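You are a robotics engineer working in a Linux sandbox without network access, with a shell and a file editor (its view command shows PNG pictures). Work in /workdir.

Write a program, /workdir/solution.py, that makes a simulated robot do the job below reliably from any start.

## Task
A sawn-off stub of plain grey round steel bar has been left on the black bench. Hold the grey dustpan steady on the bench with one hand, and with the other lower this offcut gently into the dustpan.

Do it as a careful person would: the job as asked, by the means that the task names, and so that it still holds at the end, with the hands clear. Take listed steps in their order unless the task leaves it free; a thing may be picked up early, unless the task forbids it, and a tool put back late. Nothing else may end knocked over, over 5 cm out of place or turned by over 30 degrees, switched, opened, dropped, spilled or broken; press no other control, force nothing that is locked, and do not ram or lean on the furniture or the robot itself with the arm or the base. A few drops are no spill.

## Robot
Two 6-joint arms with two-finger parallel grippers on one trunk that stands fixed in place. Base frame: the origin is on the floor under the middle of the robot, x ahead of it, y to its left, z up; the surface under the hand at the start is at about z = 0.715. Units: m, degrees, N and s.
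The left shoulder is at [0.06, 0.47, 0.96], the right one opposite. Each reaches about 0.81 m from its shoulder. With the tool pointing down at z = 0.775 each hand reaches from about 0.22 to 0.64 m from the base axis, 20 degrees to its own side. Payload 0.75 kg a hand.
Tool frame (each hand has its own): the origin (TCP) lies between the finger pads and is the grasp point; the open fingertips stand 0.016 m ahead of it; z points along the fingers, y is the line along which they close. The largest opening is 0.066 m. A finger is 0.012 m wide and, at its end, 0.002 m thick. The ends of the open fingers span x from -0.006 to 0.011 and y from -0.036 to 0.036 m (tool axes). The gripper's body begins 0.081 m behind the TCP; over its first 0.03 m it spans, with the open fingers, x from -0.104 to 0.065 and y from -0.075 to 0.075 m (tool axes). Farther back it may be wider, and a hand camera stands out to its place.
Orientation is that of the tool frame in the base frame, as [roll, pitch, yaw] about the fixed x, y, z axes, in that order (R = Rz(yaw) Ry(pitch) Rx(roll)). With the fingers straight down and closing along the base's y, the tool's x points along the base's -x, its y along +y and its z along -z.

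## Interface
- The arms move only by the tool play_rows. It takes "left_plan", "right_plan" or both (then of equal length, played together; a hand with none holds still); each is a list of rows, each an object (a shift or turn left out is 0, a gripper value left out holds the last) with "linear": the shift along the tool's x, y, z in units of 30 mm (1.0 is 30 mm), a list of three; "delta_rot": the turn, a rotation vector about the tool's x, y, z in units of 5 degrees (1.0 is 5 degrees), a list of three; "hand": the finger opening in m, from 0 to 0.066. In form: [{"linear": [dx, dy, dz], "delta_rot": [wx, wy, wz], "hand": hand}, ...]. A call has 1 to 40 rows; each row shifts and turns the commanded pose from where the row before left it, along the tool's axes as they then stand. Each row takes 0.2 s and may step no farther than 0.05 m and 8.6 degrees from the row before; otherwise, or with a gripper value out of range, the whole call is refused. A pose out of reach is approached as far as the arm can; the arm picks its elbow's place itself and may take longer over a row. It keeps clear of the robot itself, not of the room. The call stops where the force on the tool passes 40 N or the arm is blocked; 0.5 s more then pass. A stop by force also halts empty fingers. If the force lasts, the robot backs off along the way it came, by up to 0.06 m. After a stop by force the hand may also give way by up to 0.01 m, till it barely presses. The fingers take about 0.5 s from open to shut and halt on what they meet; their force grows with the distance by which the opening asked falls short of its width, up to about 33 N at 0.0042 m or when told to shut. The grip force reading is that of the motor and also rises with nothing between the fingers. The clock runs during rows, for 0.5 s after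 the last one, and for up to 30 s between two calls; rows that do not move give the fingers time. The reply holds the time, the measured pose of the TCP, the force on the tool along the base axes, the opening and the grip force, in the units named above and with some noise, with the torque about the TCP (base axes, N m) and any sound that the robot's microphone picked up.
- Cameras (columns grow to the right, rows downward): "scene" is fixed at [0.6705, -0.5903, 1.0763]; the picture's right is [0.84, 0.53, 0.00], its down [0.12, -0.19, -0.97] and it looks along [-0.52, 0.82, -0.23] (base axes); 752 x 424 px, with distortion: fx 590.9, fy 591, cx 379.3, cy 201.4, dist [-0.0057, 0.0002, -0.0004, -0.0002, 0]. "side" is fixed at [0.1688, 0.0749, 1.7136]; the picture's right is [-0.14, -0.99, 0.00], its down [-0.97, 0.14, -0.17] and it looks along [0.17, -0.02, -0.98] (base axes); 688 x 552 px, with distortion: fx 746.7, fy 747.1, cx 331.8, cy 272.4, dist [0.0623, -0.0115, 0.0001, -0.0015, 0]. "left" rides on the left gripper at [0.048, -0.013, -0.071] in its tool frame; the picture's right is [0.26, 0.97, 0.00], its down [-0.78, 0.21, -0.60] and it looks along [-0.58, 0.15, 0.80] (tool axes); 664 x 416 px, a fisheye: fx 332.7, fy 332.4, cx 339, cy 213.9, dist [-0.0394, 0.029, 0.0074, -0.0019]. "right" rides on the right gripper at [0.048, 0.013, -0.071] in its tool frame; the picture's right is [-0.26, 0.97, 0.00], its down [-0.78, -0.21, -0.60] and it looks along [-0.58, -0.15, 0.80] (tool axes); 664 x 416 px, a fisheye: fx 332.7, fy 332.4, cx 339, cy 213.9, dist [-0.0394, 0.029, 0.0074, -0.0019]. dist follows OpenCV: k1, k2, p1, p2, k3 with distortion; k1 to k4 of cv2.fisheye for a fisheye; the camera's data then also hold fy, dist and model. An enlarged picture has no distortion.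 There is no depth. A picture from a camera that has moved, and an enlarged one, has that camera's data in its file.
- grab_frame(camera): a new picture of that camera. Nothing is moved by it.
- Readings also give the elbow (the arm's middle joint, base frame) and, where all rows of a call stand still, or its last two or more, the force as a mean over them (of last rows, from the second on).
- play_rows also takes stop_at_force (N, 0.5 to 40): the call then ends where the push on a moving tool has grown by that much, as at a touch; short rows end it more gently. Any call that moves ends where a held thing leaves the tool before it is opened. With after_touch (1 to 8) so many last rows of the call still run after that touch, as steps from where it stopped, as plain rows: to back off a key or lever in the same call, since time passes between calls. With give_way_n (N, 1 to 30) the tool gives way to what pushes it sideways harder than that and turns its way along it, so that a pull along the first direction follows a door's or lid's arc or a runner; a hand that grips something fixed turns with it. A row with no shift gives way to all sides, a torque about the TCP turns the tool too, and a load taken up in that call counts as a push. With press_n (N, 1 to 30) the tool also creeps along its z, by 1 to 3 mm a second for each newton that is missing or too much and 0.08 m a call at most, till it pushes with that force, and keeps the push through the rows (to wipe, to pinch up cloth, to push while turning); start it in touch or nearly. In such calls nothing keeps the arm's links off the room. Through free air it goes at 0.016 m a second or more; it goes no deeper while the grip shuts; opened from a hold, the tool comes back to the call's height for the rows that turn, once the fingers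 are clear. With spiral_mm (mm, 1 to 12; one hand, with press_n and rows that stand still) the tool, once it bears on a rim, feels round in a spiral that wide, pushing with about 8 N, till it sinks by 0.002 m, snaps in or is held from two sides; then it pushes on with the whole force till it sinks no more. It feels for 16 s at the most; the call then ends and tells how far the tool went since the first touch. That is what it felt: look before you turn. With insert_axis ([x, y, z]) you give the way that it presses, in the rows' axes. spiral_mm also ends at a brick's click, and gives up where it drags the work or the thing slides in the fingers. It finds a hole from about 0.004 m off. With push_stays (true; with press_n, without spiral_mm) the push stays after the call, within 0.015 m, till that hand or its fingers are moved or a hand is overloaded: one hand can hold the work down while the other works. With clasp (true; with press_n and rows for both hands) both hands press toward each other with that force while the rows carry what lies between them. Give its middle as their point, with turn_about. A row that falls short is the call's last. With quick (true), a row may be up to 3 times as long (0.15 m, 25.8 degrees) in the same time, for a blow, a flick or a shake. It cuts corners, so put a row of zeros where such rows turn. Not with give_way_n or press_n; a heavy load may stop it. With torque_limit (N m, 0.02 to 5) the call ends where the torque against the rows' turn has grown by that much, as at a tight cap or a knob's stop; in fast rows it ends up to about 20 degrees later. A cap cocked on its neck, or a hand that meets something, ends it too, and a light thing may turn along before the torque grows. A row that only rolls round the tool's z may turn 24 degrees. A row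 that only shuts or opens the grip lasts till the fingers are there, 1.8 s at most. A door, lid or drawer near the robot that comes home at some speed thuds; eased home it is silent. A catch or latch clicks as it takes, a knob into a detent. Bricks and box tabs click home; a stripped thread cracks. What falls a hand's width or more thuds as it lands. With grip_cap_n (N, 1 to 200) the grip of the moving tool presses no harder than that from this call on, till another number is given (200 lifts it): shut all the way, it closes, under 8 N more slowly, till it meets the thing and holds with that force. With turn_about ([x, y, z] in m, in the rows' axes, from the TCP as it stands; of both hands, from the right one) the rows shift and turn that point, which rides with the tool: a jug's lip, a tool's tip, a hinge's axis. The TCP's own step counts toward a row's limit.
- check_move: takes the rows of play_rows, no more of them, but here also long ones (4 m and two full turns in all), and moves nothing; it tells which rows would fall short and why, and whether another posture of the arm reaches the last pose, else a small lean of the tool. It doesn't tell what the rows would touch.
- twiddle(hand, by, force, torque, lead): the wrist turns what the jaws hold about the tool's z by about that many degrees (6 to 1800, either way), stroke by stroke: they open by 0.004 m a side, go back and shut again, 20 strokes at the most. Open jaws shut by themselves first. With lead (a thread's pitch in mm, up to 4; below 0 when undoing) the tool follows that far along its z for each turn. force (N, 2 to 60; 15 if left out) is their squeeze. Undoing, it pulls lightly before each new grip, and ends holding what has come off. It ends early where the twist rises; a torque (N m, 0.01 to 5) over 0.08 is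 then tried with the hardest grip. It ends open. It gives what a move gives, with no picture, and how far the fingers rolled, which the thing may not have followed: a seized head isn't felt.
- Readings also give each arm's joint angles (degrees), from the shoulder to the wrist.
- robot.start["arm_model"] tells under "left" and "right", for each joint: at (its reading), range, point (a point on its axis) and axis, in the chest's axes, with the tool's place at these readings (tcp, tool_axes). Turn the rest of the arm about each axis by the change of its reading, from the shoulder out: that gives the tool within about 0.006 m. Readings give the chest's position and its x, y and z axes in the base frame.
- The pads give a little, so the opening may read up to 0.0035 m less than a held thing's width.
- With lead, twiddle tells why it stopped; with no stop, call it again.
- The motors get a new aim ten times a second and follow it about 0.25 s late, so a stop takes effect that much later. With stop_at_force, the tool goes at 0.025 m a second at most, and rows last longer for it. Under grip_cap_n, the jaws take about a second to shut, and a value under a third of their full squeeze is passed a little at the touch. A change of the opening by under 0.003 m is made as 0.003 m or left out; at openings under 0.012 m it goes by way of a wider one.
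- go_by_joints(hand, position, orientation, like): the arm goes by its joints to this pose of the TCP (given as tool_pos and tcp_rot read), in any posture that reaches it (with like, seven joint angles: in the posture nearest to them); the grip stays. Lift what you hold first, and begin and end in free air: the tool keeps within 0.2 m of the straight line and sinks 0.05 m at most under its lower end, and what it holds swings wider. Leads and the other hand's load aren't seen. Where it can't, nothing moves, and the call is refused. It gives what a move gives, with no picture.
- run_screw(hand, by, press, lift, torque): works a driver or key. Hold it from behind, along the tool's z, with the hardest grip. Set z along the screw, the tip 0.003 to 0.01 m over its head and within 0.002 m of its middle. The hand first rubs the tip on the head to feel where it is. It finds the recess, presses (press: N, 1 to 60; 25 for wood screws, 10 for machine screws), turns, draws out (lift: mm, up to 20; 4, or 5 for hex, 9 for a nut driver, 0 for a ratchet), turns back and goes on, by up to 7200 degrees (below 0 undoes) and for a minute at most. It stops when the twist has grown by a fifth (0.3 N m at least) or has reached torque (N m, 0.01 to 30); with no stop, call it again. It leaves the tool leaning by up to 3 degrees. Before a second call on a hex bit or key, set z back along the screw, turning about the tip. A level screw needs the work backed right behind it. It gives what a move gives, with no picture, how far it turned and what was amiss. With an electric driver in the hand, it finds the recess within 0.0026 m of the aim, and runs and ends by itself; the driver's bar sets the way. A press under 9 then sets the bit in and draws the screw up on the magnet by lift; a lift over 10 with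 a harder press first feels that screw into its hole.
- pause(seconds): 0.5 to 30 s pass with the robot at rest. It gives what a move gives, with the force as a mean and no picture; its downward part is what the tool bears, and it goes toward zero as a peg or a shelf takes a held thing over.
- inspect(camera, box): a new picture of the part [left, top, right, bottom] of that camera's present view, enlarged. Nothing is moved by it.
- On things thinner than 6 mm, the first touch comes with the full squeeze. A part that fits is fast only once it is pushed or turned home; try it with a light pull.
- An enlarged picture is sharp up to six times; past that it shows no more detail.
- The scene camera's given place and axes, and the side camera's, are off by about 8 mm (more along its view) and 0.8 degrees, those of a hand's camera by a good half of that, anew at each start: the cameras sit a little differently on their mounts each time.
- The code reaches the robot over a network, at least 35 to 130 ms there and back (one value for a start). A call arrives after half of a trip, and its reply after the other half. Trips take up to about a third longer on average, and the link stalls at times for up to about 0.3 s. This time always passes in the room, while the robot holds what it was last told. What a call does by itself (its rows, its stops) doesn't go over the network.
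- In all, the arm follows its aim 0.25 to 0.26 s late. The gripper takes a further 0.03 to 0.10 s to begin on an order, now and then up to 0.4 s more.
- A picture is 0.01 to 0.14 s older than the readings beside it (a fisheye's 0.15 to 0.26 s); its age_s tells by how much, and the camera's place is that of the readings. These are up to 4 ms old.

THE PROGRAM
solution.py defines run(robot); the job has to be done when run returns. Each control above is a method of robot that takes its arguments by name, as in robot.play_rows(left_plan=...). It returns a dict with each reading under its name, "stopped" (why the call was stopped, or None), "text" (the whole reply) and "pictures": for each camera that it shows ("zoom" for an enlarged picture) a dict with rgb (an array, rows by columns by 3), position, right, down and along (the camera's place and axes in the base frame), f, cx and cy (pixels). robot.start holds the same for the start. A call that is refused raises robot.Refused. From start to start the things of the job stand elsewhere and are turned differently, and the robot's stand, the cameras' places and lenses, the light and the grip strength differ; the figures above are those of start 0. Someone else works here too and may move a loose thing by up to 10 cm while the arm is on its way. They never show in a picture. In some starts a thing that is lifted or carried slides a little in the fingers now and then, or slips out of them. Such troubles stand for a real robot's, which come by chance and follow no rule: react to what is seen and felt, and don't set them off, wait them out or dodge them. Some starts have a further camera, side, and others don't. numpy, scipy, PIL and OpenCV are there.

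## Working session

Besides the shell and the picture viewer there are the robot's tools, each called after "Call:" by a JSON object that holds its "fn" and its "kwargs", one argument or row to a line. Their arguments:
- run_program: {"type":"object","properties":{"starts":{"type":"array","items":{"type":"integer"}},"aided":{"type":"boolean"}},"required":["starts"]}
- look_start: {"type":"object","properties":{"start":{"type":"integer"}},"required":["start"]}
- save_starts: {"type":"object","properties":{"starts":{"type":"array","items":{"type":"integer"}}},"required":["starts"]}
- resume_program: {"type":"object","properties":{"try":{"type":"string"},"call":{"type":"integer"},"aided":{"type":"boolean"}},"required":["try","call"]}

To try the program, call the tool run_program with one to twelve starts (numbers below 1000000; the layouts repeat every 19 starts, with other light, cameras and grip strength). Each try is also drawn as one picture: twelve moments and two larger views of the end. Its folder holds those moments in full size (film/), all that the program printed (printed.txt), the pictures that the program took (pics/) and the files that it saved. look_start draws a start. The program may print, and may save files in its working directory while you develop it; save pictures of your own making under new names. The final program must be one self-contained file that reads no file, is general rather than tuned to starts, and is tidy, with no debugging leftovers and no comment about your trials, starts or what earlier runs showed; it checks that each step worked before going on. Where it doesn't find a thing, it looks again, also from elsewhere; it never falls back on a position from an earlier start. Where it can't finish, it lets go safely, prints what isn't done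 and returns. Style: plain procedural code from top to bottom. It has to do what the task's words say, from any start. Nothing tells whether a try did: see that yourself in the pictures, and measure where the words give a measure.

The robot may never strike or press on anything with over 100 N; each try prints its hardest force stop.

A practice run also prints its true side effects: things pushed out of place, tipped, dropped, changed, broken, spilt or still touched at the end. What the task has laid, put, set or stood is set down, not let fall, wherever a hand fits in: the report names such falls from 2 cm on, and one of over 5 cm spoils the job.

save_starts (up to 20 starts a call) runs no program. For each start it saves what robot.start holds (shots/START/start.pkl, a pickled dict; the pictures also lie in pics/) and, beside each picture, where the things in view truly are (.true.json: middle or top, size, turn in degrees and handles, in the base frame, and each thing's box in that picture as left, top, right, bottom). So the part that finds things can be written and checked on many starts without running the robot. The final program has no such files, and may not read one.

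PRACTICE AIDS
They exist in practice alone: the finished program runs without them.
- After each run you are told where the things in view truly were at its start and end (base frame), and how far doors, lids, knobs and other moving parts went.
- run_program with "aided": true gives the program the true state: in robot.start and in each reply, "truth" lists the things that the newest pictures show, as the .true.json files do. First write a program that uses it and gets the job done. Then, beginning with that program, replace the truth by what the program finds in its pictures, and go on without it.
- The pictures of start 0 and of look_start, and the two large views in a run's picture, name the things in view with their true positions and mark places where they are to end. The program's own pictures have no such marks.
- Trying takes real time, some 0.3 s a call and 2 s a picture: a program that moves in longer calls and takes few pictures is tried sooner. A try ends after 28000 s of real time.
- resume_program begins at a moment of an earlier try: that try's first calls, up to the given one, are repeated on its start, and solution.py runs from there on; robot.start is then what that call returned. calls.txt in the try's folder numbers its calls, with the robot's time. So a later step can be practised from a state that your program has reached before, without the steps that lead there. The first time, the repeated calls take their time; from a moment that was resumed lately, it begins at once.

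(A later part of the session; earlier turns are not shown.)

```bash
cd /workdir; cat dev/p2_pictures.py
```

```text
# ---------------------------------------------------------------- outlines

def straight_edges(edges):
    """Points along edges given as (start, end, bright side, count), each with the step to the
    next one and its bright side."""
    parts = []
    for start, end, bright, count in edges:
        step = np.subtract(end, start) / count
        points = start + (np.arange(count)[:, None] + 0.5) * step
        parts.append(np.broadcast_arrays(points, step, bright))
    return np.concatenate(parts, 1)


def finger_edges(side, opening):
    """The three straight edges of a finger's outline (tool frame), each with the way out of it."""
    corners = np.array([[0.0157, 0.0150, -0.0170], [0.0092, 0.0010, 0.0160],
                        [0.0101, -0.0007, 0.0160], [-0.0005, -0.0007, 0.0160],
                        [-0.0160, 0.0033, -0.0288]])
    corners[:, 1] = side * (corners[:, 1] + opening / 2)
    return [(corners[0], corners[1], (1, side, 0)), (corners[2], corners[3], (0, -side, 1)),
            (corners[3], corners[4], (-1, -side, 0))]


def pan_outline(eye):
    """The dustpan's edges as they are seen from a point in its own frame."""
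    edges = [((PAN_FLOOR_END, -0.116, PAN_FLOOR), (PAN_FLOOR_END, 0.116, PAN_FLOOR), (-1, 0, 0), 22)]
    facing = [True]
    behind = PAN_BACK - eye[0] > 0.2 * eye[2]
    for side in (-1, 1):
        y, inward = side * PAN_HALF, (0, -side, 0)
        beside = side * eye[1] - PAN_HALF > 0.2 * eye[2]
        corner, foot = (PAN_BACK, y, PAN_RIM), (PAN_BACK + 0.001, y - side * 0.001, 0)
        flank = side * HANDLE_RADIUS * unit(np.cross(HANDLE_END - HANDLE_ROOT, eye - HANDLE_ROOT))
        edges += [(corner, (PAN_KNEE, y, PAN_RIM), inward, 6),
                  ((PAN_KNEE, y, PAN_RIM), (PAN_WALL_END, y, PAN_FLOOR), inward, 16),
                  (foot, (PAN_WALL_END, foot[1], 0), (0, -side, 1), 16),
                  (corner, (PAN_BACK, side * 0.018, PAN_RIM), (1, 0, 0), 10),
                  (foot, (foot[0], side * 0.03, 0), (1, 0, 1), 6),
                  (foot, corner, (1, -side, 0), 3),
                  (HANDLE_ROOT + flank, HANDLE_END + flank, -flank, 14)]
        facing += [True, not beside, beside, True, behind, beside != behind, True]
    points, steps, bright = straight_edges(edges)
    facing = np.repeat(facing, [edge[3] for edge in edges])
    for axis, wall in ((0, PAN_BACK), (1, -PAN_HALF), (1, PAN_HALF)):
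        share = (wall - points[:, axis]) / (eye[axis] - points[:, axis] + 1e-9)
        x, y, z = (points + share[:, None] * (eye - points)).T
        facing &= ~((share > 0) & (share < 1) & (np.abs(wall - points[:, axis]) > 0.002)
                    & (z < wall_height(x)) & (x > PAN_BACK - 0.001) & (np.abs(y) < PAN_HALF + 0.001))
    return points, steps, bright, facing


def bar_outline(bars, eye, count=36):
    """The two rims and the two flanks of offcuts as they are seen from a point."""
    middle, axis = bars[..., None, :3], unit(bars[..., None, 3:])
    first = unit(np.cross(axis, [0.5, 0.5, 0.7]))
    angles = np.arange(count)[:, None] * 2 * np.pi / count
    spokes = np.cos(angles) * first + np.sin(angles) * np.cross(axis, first)
    along = dot(eye - middle, axis)
    aside = eye - middle - along[..., None] * axis
    cosine = np.minimum(BAR_RADIUS / np.linalg.norm(aside, axis=-1, keepdims=True), 1)
    spaced = np.linspace(-0.43, 0.43, count // 3)[:, None] * BAR_LENGTH
    parts = []
    for end in (-1, 1):
        face_seen, flank_seen = end * along > BAR_LENGTH / 2, dot(spokes, aside) > BAR_RADIUS
        facing = (face_seen != flank_seen) | face_seen & (end * axis[..., 2] > 0.7)
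        out = cosine * unit(aside) + end * np.sqrt(1 - cosine ** 2) * np.cross(axis, unit(aside))
        parts += [(middle + end * BAR_LENGTH / 2 * axis + BAR_RADIUS * spokes,
                   np.cross(axis, spokes) * BAR_RADIUS * angles[1], -spokes, facing[..., None]),
                  (middle + BAR_RADIUS * out + spaced * axis,
                   axis * 3 * BAR_LENGTH / count, -out, cosine < 0.8)]
    points, steps, inward, facing = np.concatenate([np.broadcast_arrays(*part) for part in parts], -2)
    return points, steps, inward, facing[..., 0] > 0


def outline(state, view, thing):
    """Points on a thing's edges (base frame), their steps, their bright sides, and which of them
    face the camera."""
    if thing == "bar":
        return bar_outline(state["bar"], view["position"])
    if thing == "load":
        return bar_outline(held_bar(state["load"], *view["tool"]), view["position"])
    if thing == "pan":
        origin, axes = from_pan(state["pan"], [0, 0, 0]), turn(state["pan"][2] * UP)
        points, steps, bright, facing = pan_outline(to_pan(state["pan"], view["position"]))
    else:
        origin, axes = view["tool"]
        points, steps, bright = straight_edges([(*edge, 12) for side in (-1, 1)
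                                                for edge in finger_edges(side, OPEN)])
        facing = np.ones(len(points), bool)
    return origin + points @ axes.T, steps @ axes.T, bright @ axes.T, facing


# ---------------------------------------------------------------- pictures

def project(view, points):
    """Pixels of points; those that the lens cannot show fall far outside the picture."""
    local = (points - view["position"]) @ view["axes"].T
    x, y, z = local[..., 0], local[..., 1], local[..., 2]
    k = view["dist"]
    off_axis = np.hypot(x, y) + 1e-12
    angle = np.arctan2(off_axis, z)
    if view["fisheye"]:
        a2 = angle ** 2
        scale = angle * (1 + a2 * (k[0] + a2 * (k[1] + a2 * (k[2] + a2 * k[3])))) / off_axis
        u, v = x * scale, y * scale
    else:
        u, v = x / np.maximum(z, 1e-3), y / np.maximum(z, 1e-3)
        r2 = u * u + v * v
        scale = 1 + r2 * (k[0] + r2 * (k[1] + r2 * k[4]))
        u, v = (u * scale + 2 * k[2] * u * v + k[3] * (r2 + 2 * u * u),
                v * scale + 2 * k[3] * u * v + k[2] * (r2 + 2 * v * v))
    pixels = np.stack([u, v], -1) * view["focal"] + view["centre"]
    return np.where((angle < 1.08)[..., None], pixels, -1000.0)


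def pixel_rays(view, pixels):
    lens = np.diag(np.r_[view["focal"], 1.0])
    lens[:2, 2] = view["centre"]
    undistort = cv2.fisheye.undistortPoints if view["fisheye"] else cv2.undistortPoints
    flat = undistort(pixels.reshape(-1, 1, 2).astype(float), lens, view["dist"]).reshape(-1, 2)
    return unit(np.c_[flat, np.ones(len(flat))] @ view["axes"])


def sample(image, pixels):
    """Values of an image at a list or a grid of pixels; zero outside of it."""
    grid = pixels.reshape(-1, pixels.shape[-2], 2).astype(np.float32)
    values = cv2.remap(image, grid, None, cv2.INTER_LINEAR)
    return values.reshape(pixels.shape[:-1] + image.shape[2:])


def shows(view, pixels):
    return sample(view["clear"], pixels) > 0.99


def placed(state, view):
    """The view with its camera, and the tool that it rides on, where they are believed to be."""
    position, axes = view["given"]
    shift, twist = (state[view["camera"] + " camera"] + state["picture"]).reshape(2, 3) @ axes
    position, axes = position + shift, axes @ turn(twist).T
    if view["camera"] not in HANDS:
        return dict(view, position=position, axes=axes)
    tool = true_tool(view["reading"], state[view["camera"] + " arm"])
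    rotation = tool[1] @ view["reading"][1].T
    return dict(view, position=tool[0] + rotation @ (position - view["reading"][0]),
                axes=axes @ rotation.T, tool=tool)


def without_robot(state, view):
    """The view with the robot's arms, fingers and deck masked out."""
    height, width = view["grey"].shape
    grid = np.stack(np.meshgrid(np.arange(1.5, width, 4), np.arange(1.5, height, 4)), -1)
    rays, eye = pixel_rays(view, grid), view["position"]
    hidden = rays @ view["axes"][2] < np.cos(1.05)
    near, far = np.sort([(DECK_LOW - eye) / (rays + 1e-9), (DECK_HIGH - eye) / (rays + 1e-9)], 0)
    hidden |= np.maximum(near.max(1), 0) < far.min(1)
    for hand in HANDS:
        if view["camera"] != hand:
            balls = arm_balls(hand, pose_of(state, hand), opening_of(state, hand)) - eye
            grazing = np.sqrt(np.maximum(dot(balls, balls) - ARM_RADII ** 2, 0))
            hidden |= (rays @ balls.T > grazing).any(1)
            continue
        position, axes = view["tool"]
        lens = (eye - position) @ axes
        for side in (-1, 1):
            inside = np.ones(len(rays), bool)
            for start, end, outward in finger_edges(side, opening_of(state, hand)):
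                normal = unit(np.cross(start - lens, end - lens))
                inside &= rays @ (axes @ normal) * np.sign(normal @ outward) < 0.012
            hidden |= inside
    clear = (~hidden).reshape(grid.shape[:2]).astype(np.float32)
    return dict(view, clear=np.pad(cv2.resize(clear, (width, height))[3:-3, 3:-3], 3))


def without_bar(state, view, thing):
    """The view with the offcut, on the bench ("bar") or in the hand ("load"), masked out."""
    view = placed(state, view)
    pixels = project(view, outline(state, view, thing)[0])
    pixels = pixels[pixels[:, 0] > -1000].astype(np.int32)
    if len(pixels) < 3:
        return view
    clear = cv2.fillConvexPoly(view["clear"].copy(), cv2.convexHull(pixels), 0)
    return dict(view, clear=cv2.polylines(clear, [cv2.convexHull(pixels)], True, 0, 12))


def view_of(state, camera, picture):
    """Makes a picture ready for use. Open fingers in it tell how its camera is mounted."""
    rgb = np.asarray(picture["rgb"], np.float32)
    view = {"camera": camera, "rgb": rgb, "grey": cv2.GaussianBlur(rgb.mean(2), (0, 0), 0.8),
            "clear": np.ones(rgb.shape[:2], np.float32),
            "given": (np.array(picture["position"]),
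                      np.array([picture["right"], picture["down"], picture["along"]])),
            "focal": np.array([picture["f"], picture.get("fy", picture["f"])]),
            "centre": np.array([picture["cx"], picture["cy"]]),
            "dist": np.array(picture.get("dist", np.zeros(5)), float),
            "fisheye": picture.get("model") == "fisheye"}
    if camera in HANDS:
        view["reading"] = read_tool(state["readings"], camera)
        if opening_of(state, camera) > OPEN - 0.0005:
            observe(state, view, "fingers")
    return without_robot(state, placed(state, view))


# ---------------------------------------------------------------- learning from pictures

def slots(name):
    return 6 * list(DOUBTS).index(name) + np.arange(6)


def loosen(state, name, doubt):
    """Allows for a change of about this size in what is believed of something."""
    added = np.zeros(len(state["covariance"]))
    added[slots(name)] = np.square(doubt) + 1e-12
    state["covariance"] = state["covariance"] + np.diag(added)


def supposing(state, name, values):
    """A copy of the state in which nothing is known of something but these rough values."""
    kept = np.ones(len(state["covariance"]))
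    kept[slots(name)] = 0
    state = {**state, name: np.array(values), "covariance": state["covariance"] * np.outer(kept, kept)}
    loosen(state, name, DOUBTS[name])
    return state


def edges_near(view, pixels, normals, reach, either_way):
    """The clearest steps from bright to dark along each normal: how far off, and how clear."""
    offsets = np.arange(-int(reach) - 2.0, int(reach) + 3.0)
    line = pixels[:, None] + normals[:, None] * offsets[:, None]
    across = (normals[:, ::-1] * [1, -1])[:, None]
    grey = sum(sample(view["grey"], line + k * across) for k in (-1.5, 0, 1.5)) / 3
    drop = grey[:, :-2] - grey[:, 2:]
    drop = np.abs(drop) if either_way else drop
    before, here, after = drop[:, :-2], drop[:, 1:-1], drop[:, 2:]
    contrast = here / (np.minimum(grey[:, 2:-2], 60 if either_way else 255) + 15)
    peak = (here >= before) & (here > after) & (contrast > 0.04) & shows(view, line[:, 2:-2])
    fine = np.where(peak, 0.5 * (before - after) / np.minimum(before - 2 * here + after, -1e-6), 0)
    clearness = np.where(peak, contrast ** 2 / (contrast ** 2 + 0.01), 0)
    best = np.argsort(-clearness, 1)[:, :6]
    return np.take_along_axis(offsets[2:-2] + fine, best, 1), np.take_along_axis(clearness, best, 1)


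def snap(slopes, offsets, clearness, start, tries, reaches):
    """Pulls several tries at a change of values from start onto the edges, ever more closely.
    Returns the best change, and how much of the outline it brings onto an edge."""
    for reach in reaches:
        pull = clearness * np.exp(-0.5 * ((offsets - (tries @ slopes.T)[..., None]) / reach) ** 2)
        match, aims = pull.max(-1), offsets[np.arange(len(offsets)), pull.argmax(-1)]
        weighted = slopes.T * match[:, None] / (2 * reach) ** 2
        information = weighted @ slopes + np.eye(len(start))
        tries = np.linalg.solve(information, weighted @ aims[..., None] - start[:, None])[..., 0]
    best = np.argmax(match.sum(1) - 0.3 * dot(start + tries, start + tries))
    return tries[best], match[best].sum(), information[best]


def observe(state, view, thing):
    """Fits a thing's outline to a view and, if it matches, corrects all that is believed by it,
    as a Kalman filter does. Returns how well the view bears the thing out, from 0 to 1."""
    def believing(change):
        return {**state, **dict(zip(DOUBTS, (mean + gain @ change).reshape(-1, 6)))}

    def drawn(change):
        camera = placed(believing(change), view)
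        points, steps, bright, facing = outline(believing(change), camera, thing)
        pixels, ahead, inside = project(camera, points + 1e-4 * np.array([0 * steps, steps, bright]))
        return pixels, (ahead - pixels) * 1e4, inside - pixels, facing

    names = (thing, view["camera"] + " camera", view["camera"] + " arm", "picture")
    used = np.concatenate([slots(name) for name in names if name in DOUBTS])
    mean, covariance = np.concatenate([state[name] for name in DOUBTS]), state["covariance"]
    gain = np.linalg.solve(np.linalg.cholesky(covariance[np.ix_(used, used)]), covariance[used]).T
    change, random = np.zeros(len(used)), np.random.default_rng(0)
    for scatter, count in ((1.2, 60), (0.4, 20), (0.0, 1)):
        pixels, steps, inward, facing = drawn(change)
        normals = unit(steps)[:, ::-1] * [1, -1]
        normals *= -np.sign(dot(inward, normals))[:, None]
        weights = facing * shows(view, pixels) * np.minimum(np.linalg.norm(steps, axis=1) / 4, 1)
        slopes = np.array([dot(drawn(change + nudge)[0] - pixels, normals) * 100 * (weights > 0)
                           for nudge in np.eye(len(used)) / 100]).T
        doubt = min(scatter * np.sqrt(weights @ dot(slopes, slopes) / (weights.sum() + 1e-9)), 30)
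        offsets, clearness = edges_near(view, pixels, normals, 2.5 * doubt + 6, thing in ("bar", "load"))
        step, matched, information = snap(
            slopes, offsets, clearness * weights[:, None], change,
            np.linspace(0, scatter ** 4, count)[:, None] ** 0.25 * random.normal(size=(count, len(used))),
            np.geomspace(0.35 * doubt + 2.5, 0.05 * doubt + 1.5, 8))
        change = change + step
    match, in_sight = matched / max(weights.sum(), 12), np.count_nonzero(weights) / facing.sum()
    state["fit"] = match, in_sight, change @ change, weights.sum(), believing(change)
    if match < 0.5 or change @ change > 36:
        return 0.0
    learnt = gain @ (np.eye(len(used)) - np.linalg.inv(information)) @ gain.T
    state.update(supposing(dict(believing(change), covariance=covariance - learnt), "picture", np.zeros(6)))
    return (match - 0.4) / 0.6 * in_sight
```

```bash
cd /workdir; cat dev/p3_things.py
```

```text
# ---------------------------------------------------------------- searching

def bench_grid(cell, height):
    xs, ys = np.arange(AREA[0], AREA[1], cell), np.arange(AREA[2], AREA[3], cell)
    return np.stack(np.meshgrid(xs, ys, [BENCH + height], indexing="ij"), -1)[:, :, 0]


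def slope_map(view, cell, height):
    """Seen from above at this height: the way in which the picture gets brighter, up to length 1."""
    pixels = project(view, bench_grid(cell, height))
    light = np.log(sample(view["grey"], pixels) + 15)
    slope = np.stack([ndimage.gaussian_filter(light, 1.2, order) for order in ((1, 0), (0, 1))])
    clear = ndimage.binary_erosion(shows(view, pixels), iterations=2)
    return slope * clear / (np.hypot(*slope) + 0.06)


def outline_score(slopes, cell, points, inward):
    """For each place on the bench, how well an outline set down there follows the slopes."""
    score = np.zeros(slopes[0].shape[1:], np.float32)
    rows, columns = score.shape
    for slope, (i, j), way in zip(slopes, np.round(points[:, :2] / cell).astype(int), inward):
        source = slope[:, max(i, 0):rows + min(i, 0), max(j, 0):columns + min(j, 0)]
        score[max(-i, 0):rows + min(-i, 0), max(-j, 0):columns + min(-j, 0)] += (
            float(way[0]) * source[0] + float(way[1]) * source[1])
    return score / len(points)


def pan_guesses(views):
    """The likeliest places of the dustpan, each with the views in the order of their support."""
    cell, yaws = 0.006, np.radians(np.arange(0, 360, 5))
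    heights = np.array([PAN_FLOOR, PAN_RIM / 2, PAN_RIM])
    points, _, inward, facing = pan_outline(UP)
    points, inward = points[facing][::2], unit(inward[facing][::2])
    levels = np.abs(points[:, 2:] - heights).argmin(1)
    scores = []
    for view in views:
        maps = [slope_map(view, cell, height) for height in heights]
        scores.append(np.stack([
            outline_score([maps[level] for level in levels], cell,
                          points @ turn(yaw * UP).T, inward @ turn(yaw * UP).T) for yaw in yaws]))
    joint = sum(ndimage.maximum_filter(score, (3, 9, 9), mode="wrap") ** 2 for score in scores)
    joint = ndimage.uniform_filter(joint, 3, mode="wrap")
    guesses = []
    for _ in range(3):
        near = np.zeros(joint.shape, bool)
        near.flat[joint.argmax()] = True
        near = ndimage.maximum_filter(near, (5, 13, 13), mode="wrap")
        order = np.argsort([-score[near].max() for score in scores])
        k, i, j = np.unravel_index(np.where(near, scores[order[0]], -1).argmax(), joint.shape)
        guesses.append(([AREA[0] + i * cell, AREA[2] + j * cell, yaws[k], 0, 0, 0],
                        [views[n] for n in order]))
        joint[near] = 0
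    return guesses


def pale_floor(state, view):
    """Whether a view shows something pale where the dustpan's floor is believed to be."""
    floor = itertools.product(np.linspace(-0.02, 0.11, 6), np.linspace(-0.1, 0.1, 9), [PAN_FLOOR])
    pixels = project(placed(state, view), from_pan(state["pan"], list(floor)))
    greys = sample(view["grey"], pixels)[shows(view, pixels)]
    return len(greys) >= 3 and np.percentile(greys, 30) > 100


def find_pan(state, views):
    """Searches the bench for the dustpan. Tells whether it was found."""
    for guess, ranked in pan_guesses([placed(state, view) for view in views]):
        trial = supposing(state, "pan", guess)
        if sum(observe(trial, view, "pan") * pale_floor(trial, view) for view in ranked) > 0.4:
            state.update(trial)
            return True
    return False


def bar_scores(view, bars):
    """How well the outlines of offcuts in these poses run along a view's edges."""
    light = cv2.GaussianBlur(np.log(view["grey"] + 15), (0, 0), 1.5)
    slope = np.dstack([cv2.Sobel(light, -1, 1, 0), cv2.Sobel(light, -1, 0, 1)]) / 8
    slope *= (view["clear"] / (np.linalg.norm(slope, axis=-1) + 0.015))[..., None]
    points, steps, _, facing = bar_outline(bars, view["position"], 15)
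    pixels = project(view, points)
    way, slope = unit(project(view, points + 0.01 * steps) - pixels), sample(slope, pixels)
    fit = np.abs(dot(slope, way[..., ::-1] * [1, -1])) - np.abs(dot(slope, way))
    return (fit * facing).sum(-1) / facing.sum(-1)


def plain_grey(view, points):
    """Whether a view shows a plain grey, paler than the bench, at these points."""
    pixels, patch = project(view, points), np.ones((7, 7))
    colour = sample(cv2.blur(view["rgb"], patch.shape), pixels)
    uneven = sample(cv2.dilate(view["grey"], patch) - cv2.erode(view["grey"], patch), pixels)
    grey = colour.mean(-1)
    return shows(view, pixels) & (grey > 75) & (uneven < 0.3 * grey) & (np.ptp(colour, axis=-1) < 0.3 * grey)


def bar_guesses(views, pan, axes):
    """The likeliest poses of the offcut, with one of these axes, on the bench or in the dustpan."""
    height = BAR_LENGTH / 2 if axes[0][2] else BAR_RADIUS
    places = bench_grid(0.004, height)
    places[over_pan(pan, places, 0.0), 2] += PAN_FLOOR
    scores = np.zeros((len(views), len(axes)) + places.shape[:2])
    for view, score in zip(views, scores):
        likely = plain_grey(view, places + height * UP)
        for k, axis in enumerate(axes if likely.any() else []):
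            score[k][likely] = bar_scores(view, np.hstack(np.broadcast_arrays(places[likely], axis)))
    joint = (ndimage.maximum_filter(scores.clip(0), (1, 1, 5, 5)) ** 2).sum(0) * scores.max(0)
    guesses = []
    for _ in range(4):
        k, i, j = np.unravel_index(joint.argmax(), joint.shape)
        guesses.append((np.r_[places[i, j], axes[k]], [views[n] for n in np.argsort(-scores[:, k, i, j])]))
        joint[:, np.linalg.norm(places - places[i, j], axis=-1) < 0.02] = 0
    return guesses


def find_bar(state, views):
    """Searches for the offcut, standing or lying. Tells whether it was found."""
    views = [placed(state, view) for view in views]
    best, found = 0.5, None
    for axes in ([UP], [turn(yaw * UP)[0] for yaw in np.radians(np.arange(0, 180, 15))]):
        for guess, ranked in bar_guesses(views, state["pan"], axes) if best < 1.2 else []:
            trial = supposing(state, "bar", guess)
            loosen(trial, "bar", np.r_[0, 0, 0, 0.15, 0.15, 0] * (not is_upright(guess)))
            top = guess[:3] + (BAR_LENGTH / 2 if is_upright(guess) else BAR_RADIUS) * UP
            support = sum(observe(trial, view, "bar") for view in ranked if plain_grey(view, top[None]))
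            if support > best:
                best, found = support, trial
    state.update(found or {})
    return found is not None


# ---------------------------------------------------------------- obstacles

def distance_map(filled):
    if not filled.any():
        return np.ones(filled.shape)
    return ndimage.distance_transform_edt(~filled) * MAP_CELL


def map_value(grid, points):
    cells = np.round((points[..., :2] - [AREA[0], AREA[2]]) / MAP_CELL).astype(int)
    cells = np.clip(cells, 0, np.array(grid.shape) - 1)
    return grid[cells[..., 0], cells[..., 1]]


def find_clutter(views, pan, bar):
    """A map of the distance to the nearest other thing that is paler or more coloured than the bench."""
    places = bench_grid(MAP_CELL, 0.015)
    odd, seen = 0, 0
    for view in views:
        pixels = project(view, places)
        clear, colour = shows(view, pixels), sample(view["rgb"], pixels)
        if clear.sum() > 1000:
            grey = colour.mean(-1)
            bench = np.median(colour[clear & (grey <= np.percentile(grey[clear], 70))], 0)
            ratio = (colour + 10) / (bench + 10)
            odd = odd + (clear & ((ratio.min(-1) > 1.7) | (ratio.max(-1) > 1.4 * ratio.min(-1))))
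            seen = seen + clear
    filled = ndimage.uniform_filter(odd / np.maximum(seen, 1.0), 5) > 0.5
    known = over_pan(pan, places, -0.025) | (np.linalg.norm(places - bar[:3], axis=-1) < 0.06)
    return distance_map(filled & ~known)


def upright_edges(view, cell):
    """For each place on the bench: whether the view shows a long upright edge over it, and
    whether it shows the space over it at all."""
    light = np.log(view["grey"] + 15)
    gx, gy = cv2.Sobel(light, -1, 1, 0) / 8, cv2.Sobel(light, -1, 0, 1) / 8
    tensor = cv2.GaussianBlur(np.dstack([gx * gx, gx * gy, gy * gy]), (0, 0), 2.0)
    lined, seen = 0, 0
    for height in np.arange(0.02, 0.30, 0.02):
        points = bench_grid(cell, height)
        pixels = project(view, points)
        u, v = np.moveaxis(unit(project(view, points + 1e-3 * UP) - pixels), -1, 0)
        xx, xy, yy = np.moveaxis(sample(tensor, pixels), -1, 0)
        along = xx * u * u + 2 * xy * u * v + yy * v * v
        clear = shows(view, pixels)
        lined = lined + (clear & (along < 0.08 * (xx + yy)) & (xx + yy > 1e-4))
        seen = seen + clear
    return (seen >= 6) & (lined >= 0.75 * seen), seen >= 6


def find_tall(views):
    """A map of the distance to the nearest tall thing, as two or more views agree on it."""
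    agree, deny = 0, False
    for view in views:
        lined, seen = upright_edges(view, MAP_CELL)
        distance = distance_map(lined)
        agree = agree + (distance < 0.011)
        deny = deny | (ndimage.binary_erosion(seen, iterations=4) & (distance > 0.035))
    patches, count = ndimage.label((agree >= 2) & ~deny)
    large = np.bincount(patches.ravel()) * MAP_CELL ** 2 > 0.0015
    tall = large[patches] & (patches > 0) & (bench_grid(MAP_CELL, 0)[..., 0] > DECK_HIGH[0] + 0.08)
    return distance_map(tall)
```

```bash
cd /workdir; cat dev/p4_plan.py dev/p5_motion.py
```

```text
# ---------------------------------------------------------------- choosing poses

def pinch(gap, least, ample):
    """A cost of 0 for an ample gap, rising to 1 at the least one and to BARRED below it."""
    short = np.maximum((ample - gap) / (ample - least), 0)
    return short ** 2 + BARRED * (short > 1)


def degrees_about(first, second, axis):
    return np.degrees(np.arctan2(dot(np.cross(first, second), axis), dot(first, second)))


def joint_cost(hand, poses):
    """How near the poses bring the arm to full stretch, a joint's limit or a straight wrist."""
    elbow, wrist = arm_joints(hand, poses)
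    _, _, level, forearm, hinge, fingers = joint_axes(hand, poses)
    bend, roll = degrees_about(forearm, fingers, hinge), degrees_about(level, hinge, forearm)
    spin = degrees_about(hinge, tool_axes(poses)[..., 1], fingers)
    span = np.linalg.norm(wrist - SHOULDER[hand], axis=-1)
    return (pinch(-span, -0.590, -0.550) + pinch(span, 0.14, 0.20)
            + pinch(elbow[..., 2] - SHOULDER[hand][2], 0.055, 0.075)
            + pinch(bend, 12, 25) + pinch(-bend, -120, -110)
            + pinch(-np.abs(roll), -150, -90) + pinch(-np.abs(spin), -167, -145)
            + pinch(-np.degrees(np.abs(poses[..., 3] - bearing(hand, poses))), -170, -155))


def ball_gap(middles, radii, others, other_radii):
    squares = ((middles ** 2).sum(-1)[..., None] + (others ** 2).sum(-1) - 2 * middles @ others.T)
    return (np.sqrt(np.abs(squares)) - radii[:, None] - other_radii).min((-1, -2))


def pan_balls(pan):
    """Middles and radii of balls along the dustpan's rim and handle."""
    rim = [(x, side * PAN_HALF, wall_height(x) - 0.004) for side in (-1, 1)
           for x in np.linspace(PAN_BACK, PAN_WALL_END, 16)]
    rim += [(PAN_BACK + x, y, PAN_RIM - 0.004) for x in (0.002, 0.012)
            for y in np.linspace(-0.11, 0.11, 16)]
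    handle = np.linspace(HANDLE_ROOT, HANDLE_END, 9)
    return from_pan(pan, np.vstack([rim, handle])), np.repeat([0.004, 0.013], [len(rim), 9])


def room_cost(room, hand, poses, opening=OPEN, at_pan=False):
    """The cost of poses by the joints and by how near the arm comes to what stands about."""
    balls = arm_balls(hand, poses, opening)
    deck = np.linalg.norm(balls - np.clip(balls, DECK_LOW, DECK_HIGH), axis=-1) - ARM_RADII
    tall = map_value(room["tall"], balls) - ARM_RADII
    low = (balls[..., 2] - ARM_RADII - BENCH)[..., FINGER_BALLS:]
    cost = (joint_cost(hand, poses) + pinch(deck.min(-1), 0.004, 0.03)
            + 2 * pinch(tall.min(-1), 0.004, 0.05) + pinch(low.min(-1), 0.035, 0.06))
    if room["pan found"]:
        first = FINGER_BALLS if at_pan else 0
        gap = ball_gap(balls[..., first:, :], ARM_RADII[first:], *pan_balls(room["pan"]))
        cost = cost + pinch(gap, 0.002, 0.02)
    return cost


def arms_cost(hand, poses, other_pose, other_opening):
    others = arm_balls(other_hand(hand), other_pose, other_opening)
    return 2 * pinch(ball_gap(arm_balls(hand, poses), ARM_RADII, others, ARM_RADII), 0.012, 0.06)


def other_hand(hand):
    return HANDS[hand == "left"]


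def pads_at(hand, points, angles):
    """Poses with these angles that bring the middle of the finger pads to the points."""
    poses = unwound(hand, np.concatenate(np.broadcast_arrays(points, angles), -1))
    return moved(poses, -tool_axes(poses) @ PAD_MIDDLE)


def pan_holds():
    """Ways to hold the dustpan, in its frame: the pads' place, the hand's angles, the thickness
    that is gripped and a cost. The handle comes first; a side wall serves where it can't."""
    holds = []
    for heading, pitch in itertools.product((0, np.pi), np.radians([-30, -15, 0, 15, 30])):
        for share, roll in itertools.product((0.3, 0.55), np.radians([-30, -15, 0, 15, 30])):
            point = HANDLE_ROOT + share * (HANDLE_END - HANDLE_ROOT)
            holds.append([*point, heading, pitch, roll, 2 * HANDLE_RADIUS,
                          0.5 * pitch ** 2 + 2 * roll ** 2 + 0.1 * share])
        for x, side in itertools.product((-0.005, 0.025, 0.055), (-1, 1)):
            holds.append([x, side * (PAN_HALF - PAN_WALL / 2), wall_height(x) - 0.009,
                          heading, pitch, 0, PAN_WALL, 1.0 + 0.5 * pitch ** 2 + 3 * x])
    return np.array(holds)


def hold_pose(hand, pan, holds):
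    return pads_at(hand, from_pan(pan, holds[..., :3]), holds[..., 3:6] + [pan[2], 0, 0])


def grip_rise(bar):
    """How far above the offcut's middle the pads take it."""
    return 0.010 if is_upright(bar) else 0.0


def pick_pose(hand, bar, angles):
    return pads_at(hand, bar[:3] + grip_rise(bar) * UP, angles)


def pick_options(room, hand, pitch):
    """Angles of the hand, with this pitch, at which it can take the offcut, and their poses."""
    bar = room["bar"]
    along = np.arctan2(bar[4], bar[3])
    headings = np.radians(np.arange(0, 360, 10)) if is_upright(bar) else along + np.array([0, np.pi])
    return pick_pose(hand, bar, np.array([(heading, pitch, 0) for heading in headings]))


def place_options(room, hand, pitch):
    """Poses, with this pitch, that set the offcut on the dustpan's floor, and their costs.
    A lying offcut is laid so that it could roll only toward the side walls."""
    pan, bar = room["pan"], room["bar"]
    height = PAN_FLOOR + grip_rise(bar) + (BAR_LENGTH / 2 if is_upright(bar) else BAR_RADIUS)
    spots = np.array(list(itertools.product(np.linspace(0.01, 0.07, 5),
                                            np.linspace(-0.06, 0.06, 7), [height])))
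    points = from_pan(pan, spots)
    if is_upright(bar):
        headings = bearing(hand, points.mean(0)) + np.radians(np.arange(-140, 141, 20))
    else:
        headings = pan[2] + np.array([0, np.pi])
    angles = np.array([(heading, pitch, 0) for heading in headings])
    off_middle = 0.4 * (((spots[:, :2] - [0.035, 0]) / [0.045, 0.07]) ** 2).sum(1)
    return pads_at(hand, points[:, None], angles).reshape(-1, 6), np.repeat(off_middle, len(angles))


def approaches(poses):
    """The poses together with those just behind and just above them."""
    return np.stack([poses, backed(poses, WAY_IN / 2), backed(poses, WAY_IN), moved(poses, 0.05 * UP)])


def choose_plan(room, carrier, holds):
    """The cheapest way for one hand to hold the dustpan while the carrier brings the offcut."""
    holder = other_hand(carrier)
    hold_poses = hold_pose(holder, room["pan"], holds)
    ways_in = approaches(hold_poses)[:3]
    bar_gap = ball_gap(arm_balls(holder, hold_poses), ARM_RADII, room["bar"][:3][None], 0.035)
    hold_costs = (holds[:, 7] + pinch(bar_gap, 0.0, 0.03)
                  + room_cost(room, holder, ways_in, at_pan=True).max(0))
    best = {"cost": BARRED}
    for pitch in np.radians([0, 10, -10, 18, -18, 25, 32, 38]):
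        picks = pick_options(room, carrier, pitch)
        places, place_costs = place_options(room, carrier, pitch)
        pick_costs = room_cost(room, carrier, approaches(picks)).max(0) + 1.5 * pitch ** 2
        place_costs = place_costs + room_cost(room, carrier, approaches(places)).max(0)
        for k in np.argsort(hold_costs):
            hopeful = hold_costs[k] + pick_costs.min() + place_costs < best["cost"]
            if not hopeful.any():
                break
            ends = places[hopeful]
            near_ends = moved(ends, 0.05 * UP + 0.08 * unit(room["bar"][:3] - ends[:, :3]))
            beside = [arms_cost(carrier, poses, hold_poses[k], holds[k, 6]).max(0) for poses in
                      (approaches(picks), np.concatenate([approaches(ends), [near_ends]]))]
            costs = (hold_costs[k] + (pick_costs + beside[0])[:, None] + place_costs[hopeful]
                     + beside[1] + 0.1 * (picks[:, None, 3] - ends[:, 3]) ** 2
                     + 0.05 * (ends[:, 3] - bearing(carrier, ends)) ** 2)
            i, j = np.unravel_index(costs.argmin(), costs.shape)
            if costs[i, j] < best["cost"]:
                spot = to_pan(room["pan"], ends[j, :3] + tool_axes(ends[j]) @ PAD_MIDDLE)
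                best = {"cost": costs[i, j], "carrier": carrier, "holder": holder, "hold": holds[k],
                        "pick": picks[i, 3:], "spot": spot, "heading": ends[j, 3]}
    return best


def carry_height(room, points):
    """How high over the bench the offcut's foot has to be with its middle over these points."""
    middles, radii = pan_balls(room["pan"])
    gaps = np.linalg.norm(points[..., None, :2] - middles[:, :2], axis=-1) - radii
    tops = middles[:, 2] + radii - BENCH
    over_rim = (tops - np.maximum(gaps - BAR_RADIUS - 0.015, 0)).max(-1)
    over_clutter = 0.04 - np.maximum(map_value(room["clutter"], points) - BAR_RADIUS - 0.01, 0)
    return np.maximum(CARRY_HEIGHT, CARRY_CLEARANCE + np.maximum(over_rim, over_clutter))


def way_length(changes):
    return np.linalg.norm(changes * [1, 1, 1, 0.08, 0.15, 0.15], axis=-1)


def route(cost, start, goal, freedom=(1, 1, 1, 4, 1.5, 0)):
    """A cheap way to the goal, found by shifting two corners by less and less. Returns the
    corners with the goal, and the costs of poses along the way."""
    random = np.random.default_rng(0)
    best = np.linspace(start, goal, 4)
    for size in (0.12, 0.09, 0.06, 0.04, 0.02):
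        tries = np.repeat(best[None], 60, 0)
        changes = random.normal(size=(59, 2, 6)) + random.normal(size=(59, 1, 6))
        tries[1:, 1:3] += 0.7 * size * changes * freedom
        legs = np.linspace(tries[:, :-1], tries[:, 1:], 10, axis=2)[:, :, 1:]
        lengths = way_length(np.diff(tries, axis=1))
        costs = cost(legs)
        choice = ((1 + costs.mean(-1)) * lengths).sum(-1).argmin()
        best = tries[choice]
    return best[1:], costs[choice].ravel()


def passable(costs):
    """Whether a way ends free and, though it may start in a tight place, never enters one."""
    return costs[-1] < BARRED and (np.diff((costs >= BARRED).astype(int)) <= 0).all()


def line(start, end, step=0.03):
    """Poses from just after start to end, no more than a row apart."""
    turning = np.abs(end[3:] - start[3:]).sum() / np.radians(7) * min(0.03 / step, 2)
    count = int(max(np.linalg.norm(end[:3] - start[:3]) / step, turning)) + 1
    return np.linspace(start, end, count + 1)[1:]


# ---------------------------------------------------------------- moving

def play(state, hand, rows, **options):
    """Plays rows and lets the arm come to rest. Tells whether it got through without a stop."""
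    rows = rows + [{}, {}]
    for first in range(0, len(rows), 40):
        plan = {hand + "_plan": rows[first:first + 40]}
        state["readings"] = state["robot"].play_rows(**plan, **options)
        if state["readings"]["stopped"]:
            print(state["readings"]["stopped"].split(";")[0])
            return False
    return True


def follow(state, hand, corners, step=0.025):
    """Moves a hand along straight lines through poses, by this much a row."""
    poses = [pose_of(state, hand)]
    for corner in corners:
        poses += list(line(poses[-1], corner, step))
    axes, changes = tool_axes(np.array(poses)), np.diff(poses, axis=0)
    axes = read_tool(state["readings"], hand)[1] @ axes[0].T @ axes
    loosen(state, hand + " arm", ARM_DRIFT * np.sqrt(way_length(changes).sum()))
    return play(state, hand, [{"linear": (change[:3] @ before / 0.03).tolist(),
                               "delta_rot": (np.degrees(turn_vector(before.T @ after)) / 5).tolist()}
                              for change, before, after in zip(changes, axes, axes[1:])])


def steer(state, hand, goal, tolerance):
    """Brings a hand slowly to a pose close by, and makes up for what friction holds back."""
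    for _ in range(7):
        miss = goal - pose_of(state, hand)
        if np.linalg.norm(miss[:3]) < tolerance and np.abs(miss[3:]).max() < 0.03:
            break
        if not follow(state, hand, [goal], 0.01):
            return False
    return np.linalg.norm((goal - pose_of(state, hand))[:3]) < tolerance + 0.005


def relax(state, hand):
    """Takes back the lift or push that friction holds up, after which the hand would creep."""
    for _ in range(3):
        push = state["readings"][hand + "_wrist_force"][2] + 1.5
        follow(state, hand, [moved(pose_of(state, hand), np.clip(push, -8, 8) / STIFFNESS * UP)])


def set_fingers(state, hand, opening, squeeze=200):
    play(state, hand, [{"hand": opening}, {}, {}], grip_cap_n=squeeze)
    return opening_of(state, hand)


def way_cost(state, hand, poses):
    """The cost of passing through poses while the other arm stays where it is."""
    other = other_hand(hand)
    return (room_cost(state, hand, poses)
            + arms_cost(hand, poses, pose_of(state, other), opening_of(state, other)))


def travel(state, hand, goal):
    """Takes an empty hand to a pose by a way that keeps well clear of everything."""
    def cost(poses):
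        return way_cost(state, hand, poses) + pinch(poses[..., 2] - BENCH, 0.095, 0.14)

    corners, costs = route(cost, pose_of(state, hand), goal)
    return passable(costs) and follow(state, hand, corners)


def let_go(state, hand):
    """Opens a hand and draws it back along its fingers, clear of what is on the bench."""
    if opening_of(state, hand) < OPEN - 0.003:
        set_fingers(state, hand, OPEN)
    pose = pose_of(state, hand)
    if pose[2] < BENCH + 0.11:
        follow(state, hand, [backed(pose, (BENCH + 0.125 - pose[2]) / np.cos(pose[4]))], 0.012)


# ---------------------------------------------------------------- looking

def look(state, camera):
    return view_of(state, camera, state["robot"].grab_frame(camera=camera)["pictures"][camera])


def fixed_cameras(state):
    return [camera for camera in ("scene", "side") if camera in state["robot"].start["pictures"]]


def go_to_lookout(state, lookout):
    """Takes the hands that hold nothing to a lookout, and returns their names."""
    poses = {"left": unwound("left", lookout), "right": unwound("right", lookout * [1, -1, 1, -1, 1, -1])}
    free = [state["hold"]["carrier"]] if state["hold"] else list(HANDS)
    for hand in [hand for hand in free if not travel(state, hand, poses[hand])]:
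        travel(state, hand, poses[hand])
    return free


def learn_room(state):
    """Finds what stands tall on the bench: roughly before the hands move, then from a lookout."""
    pictures = state["robot"].start["pictures"]
    views = [view_of(state, camera, pictures[camera]) for camera in fixed_cameras(state) + list(HANDS)]
    state["pan found"] = find_pan(state, views)
    state["tall"] = find_tall([placed(state, view) for view in views])
    for hand in go_to_lookout(state, ROOM_LOOKOUT):
        views.append(look(state, hand))
        if state["pan found"]:
            observe(state, views[-1], "pan")
    state["tall"] = find_tall([placed(state, view) for view in views])


def survey(state):
    """Looks for the dustpan and the offcut, from one lookout after another till both are found."""
    for lookout in LOOKOUTS:
        views = [look(state, camera) for camera in go_to_lookout(state, lookout) + fixed_cameras(state)]
        state["pan found"] = find_pan(state, views) or bool(state["hold"])
        if state["pan found"] and find_bar(state, views):
            state["clutter"] = find_clutter([placed(state, view) for view in views],
                                            state["pan"], state["bar"])
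            return True
    return False
```

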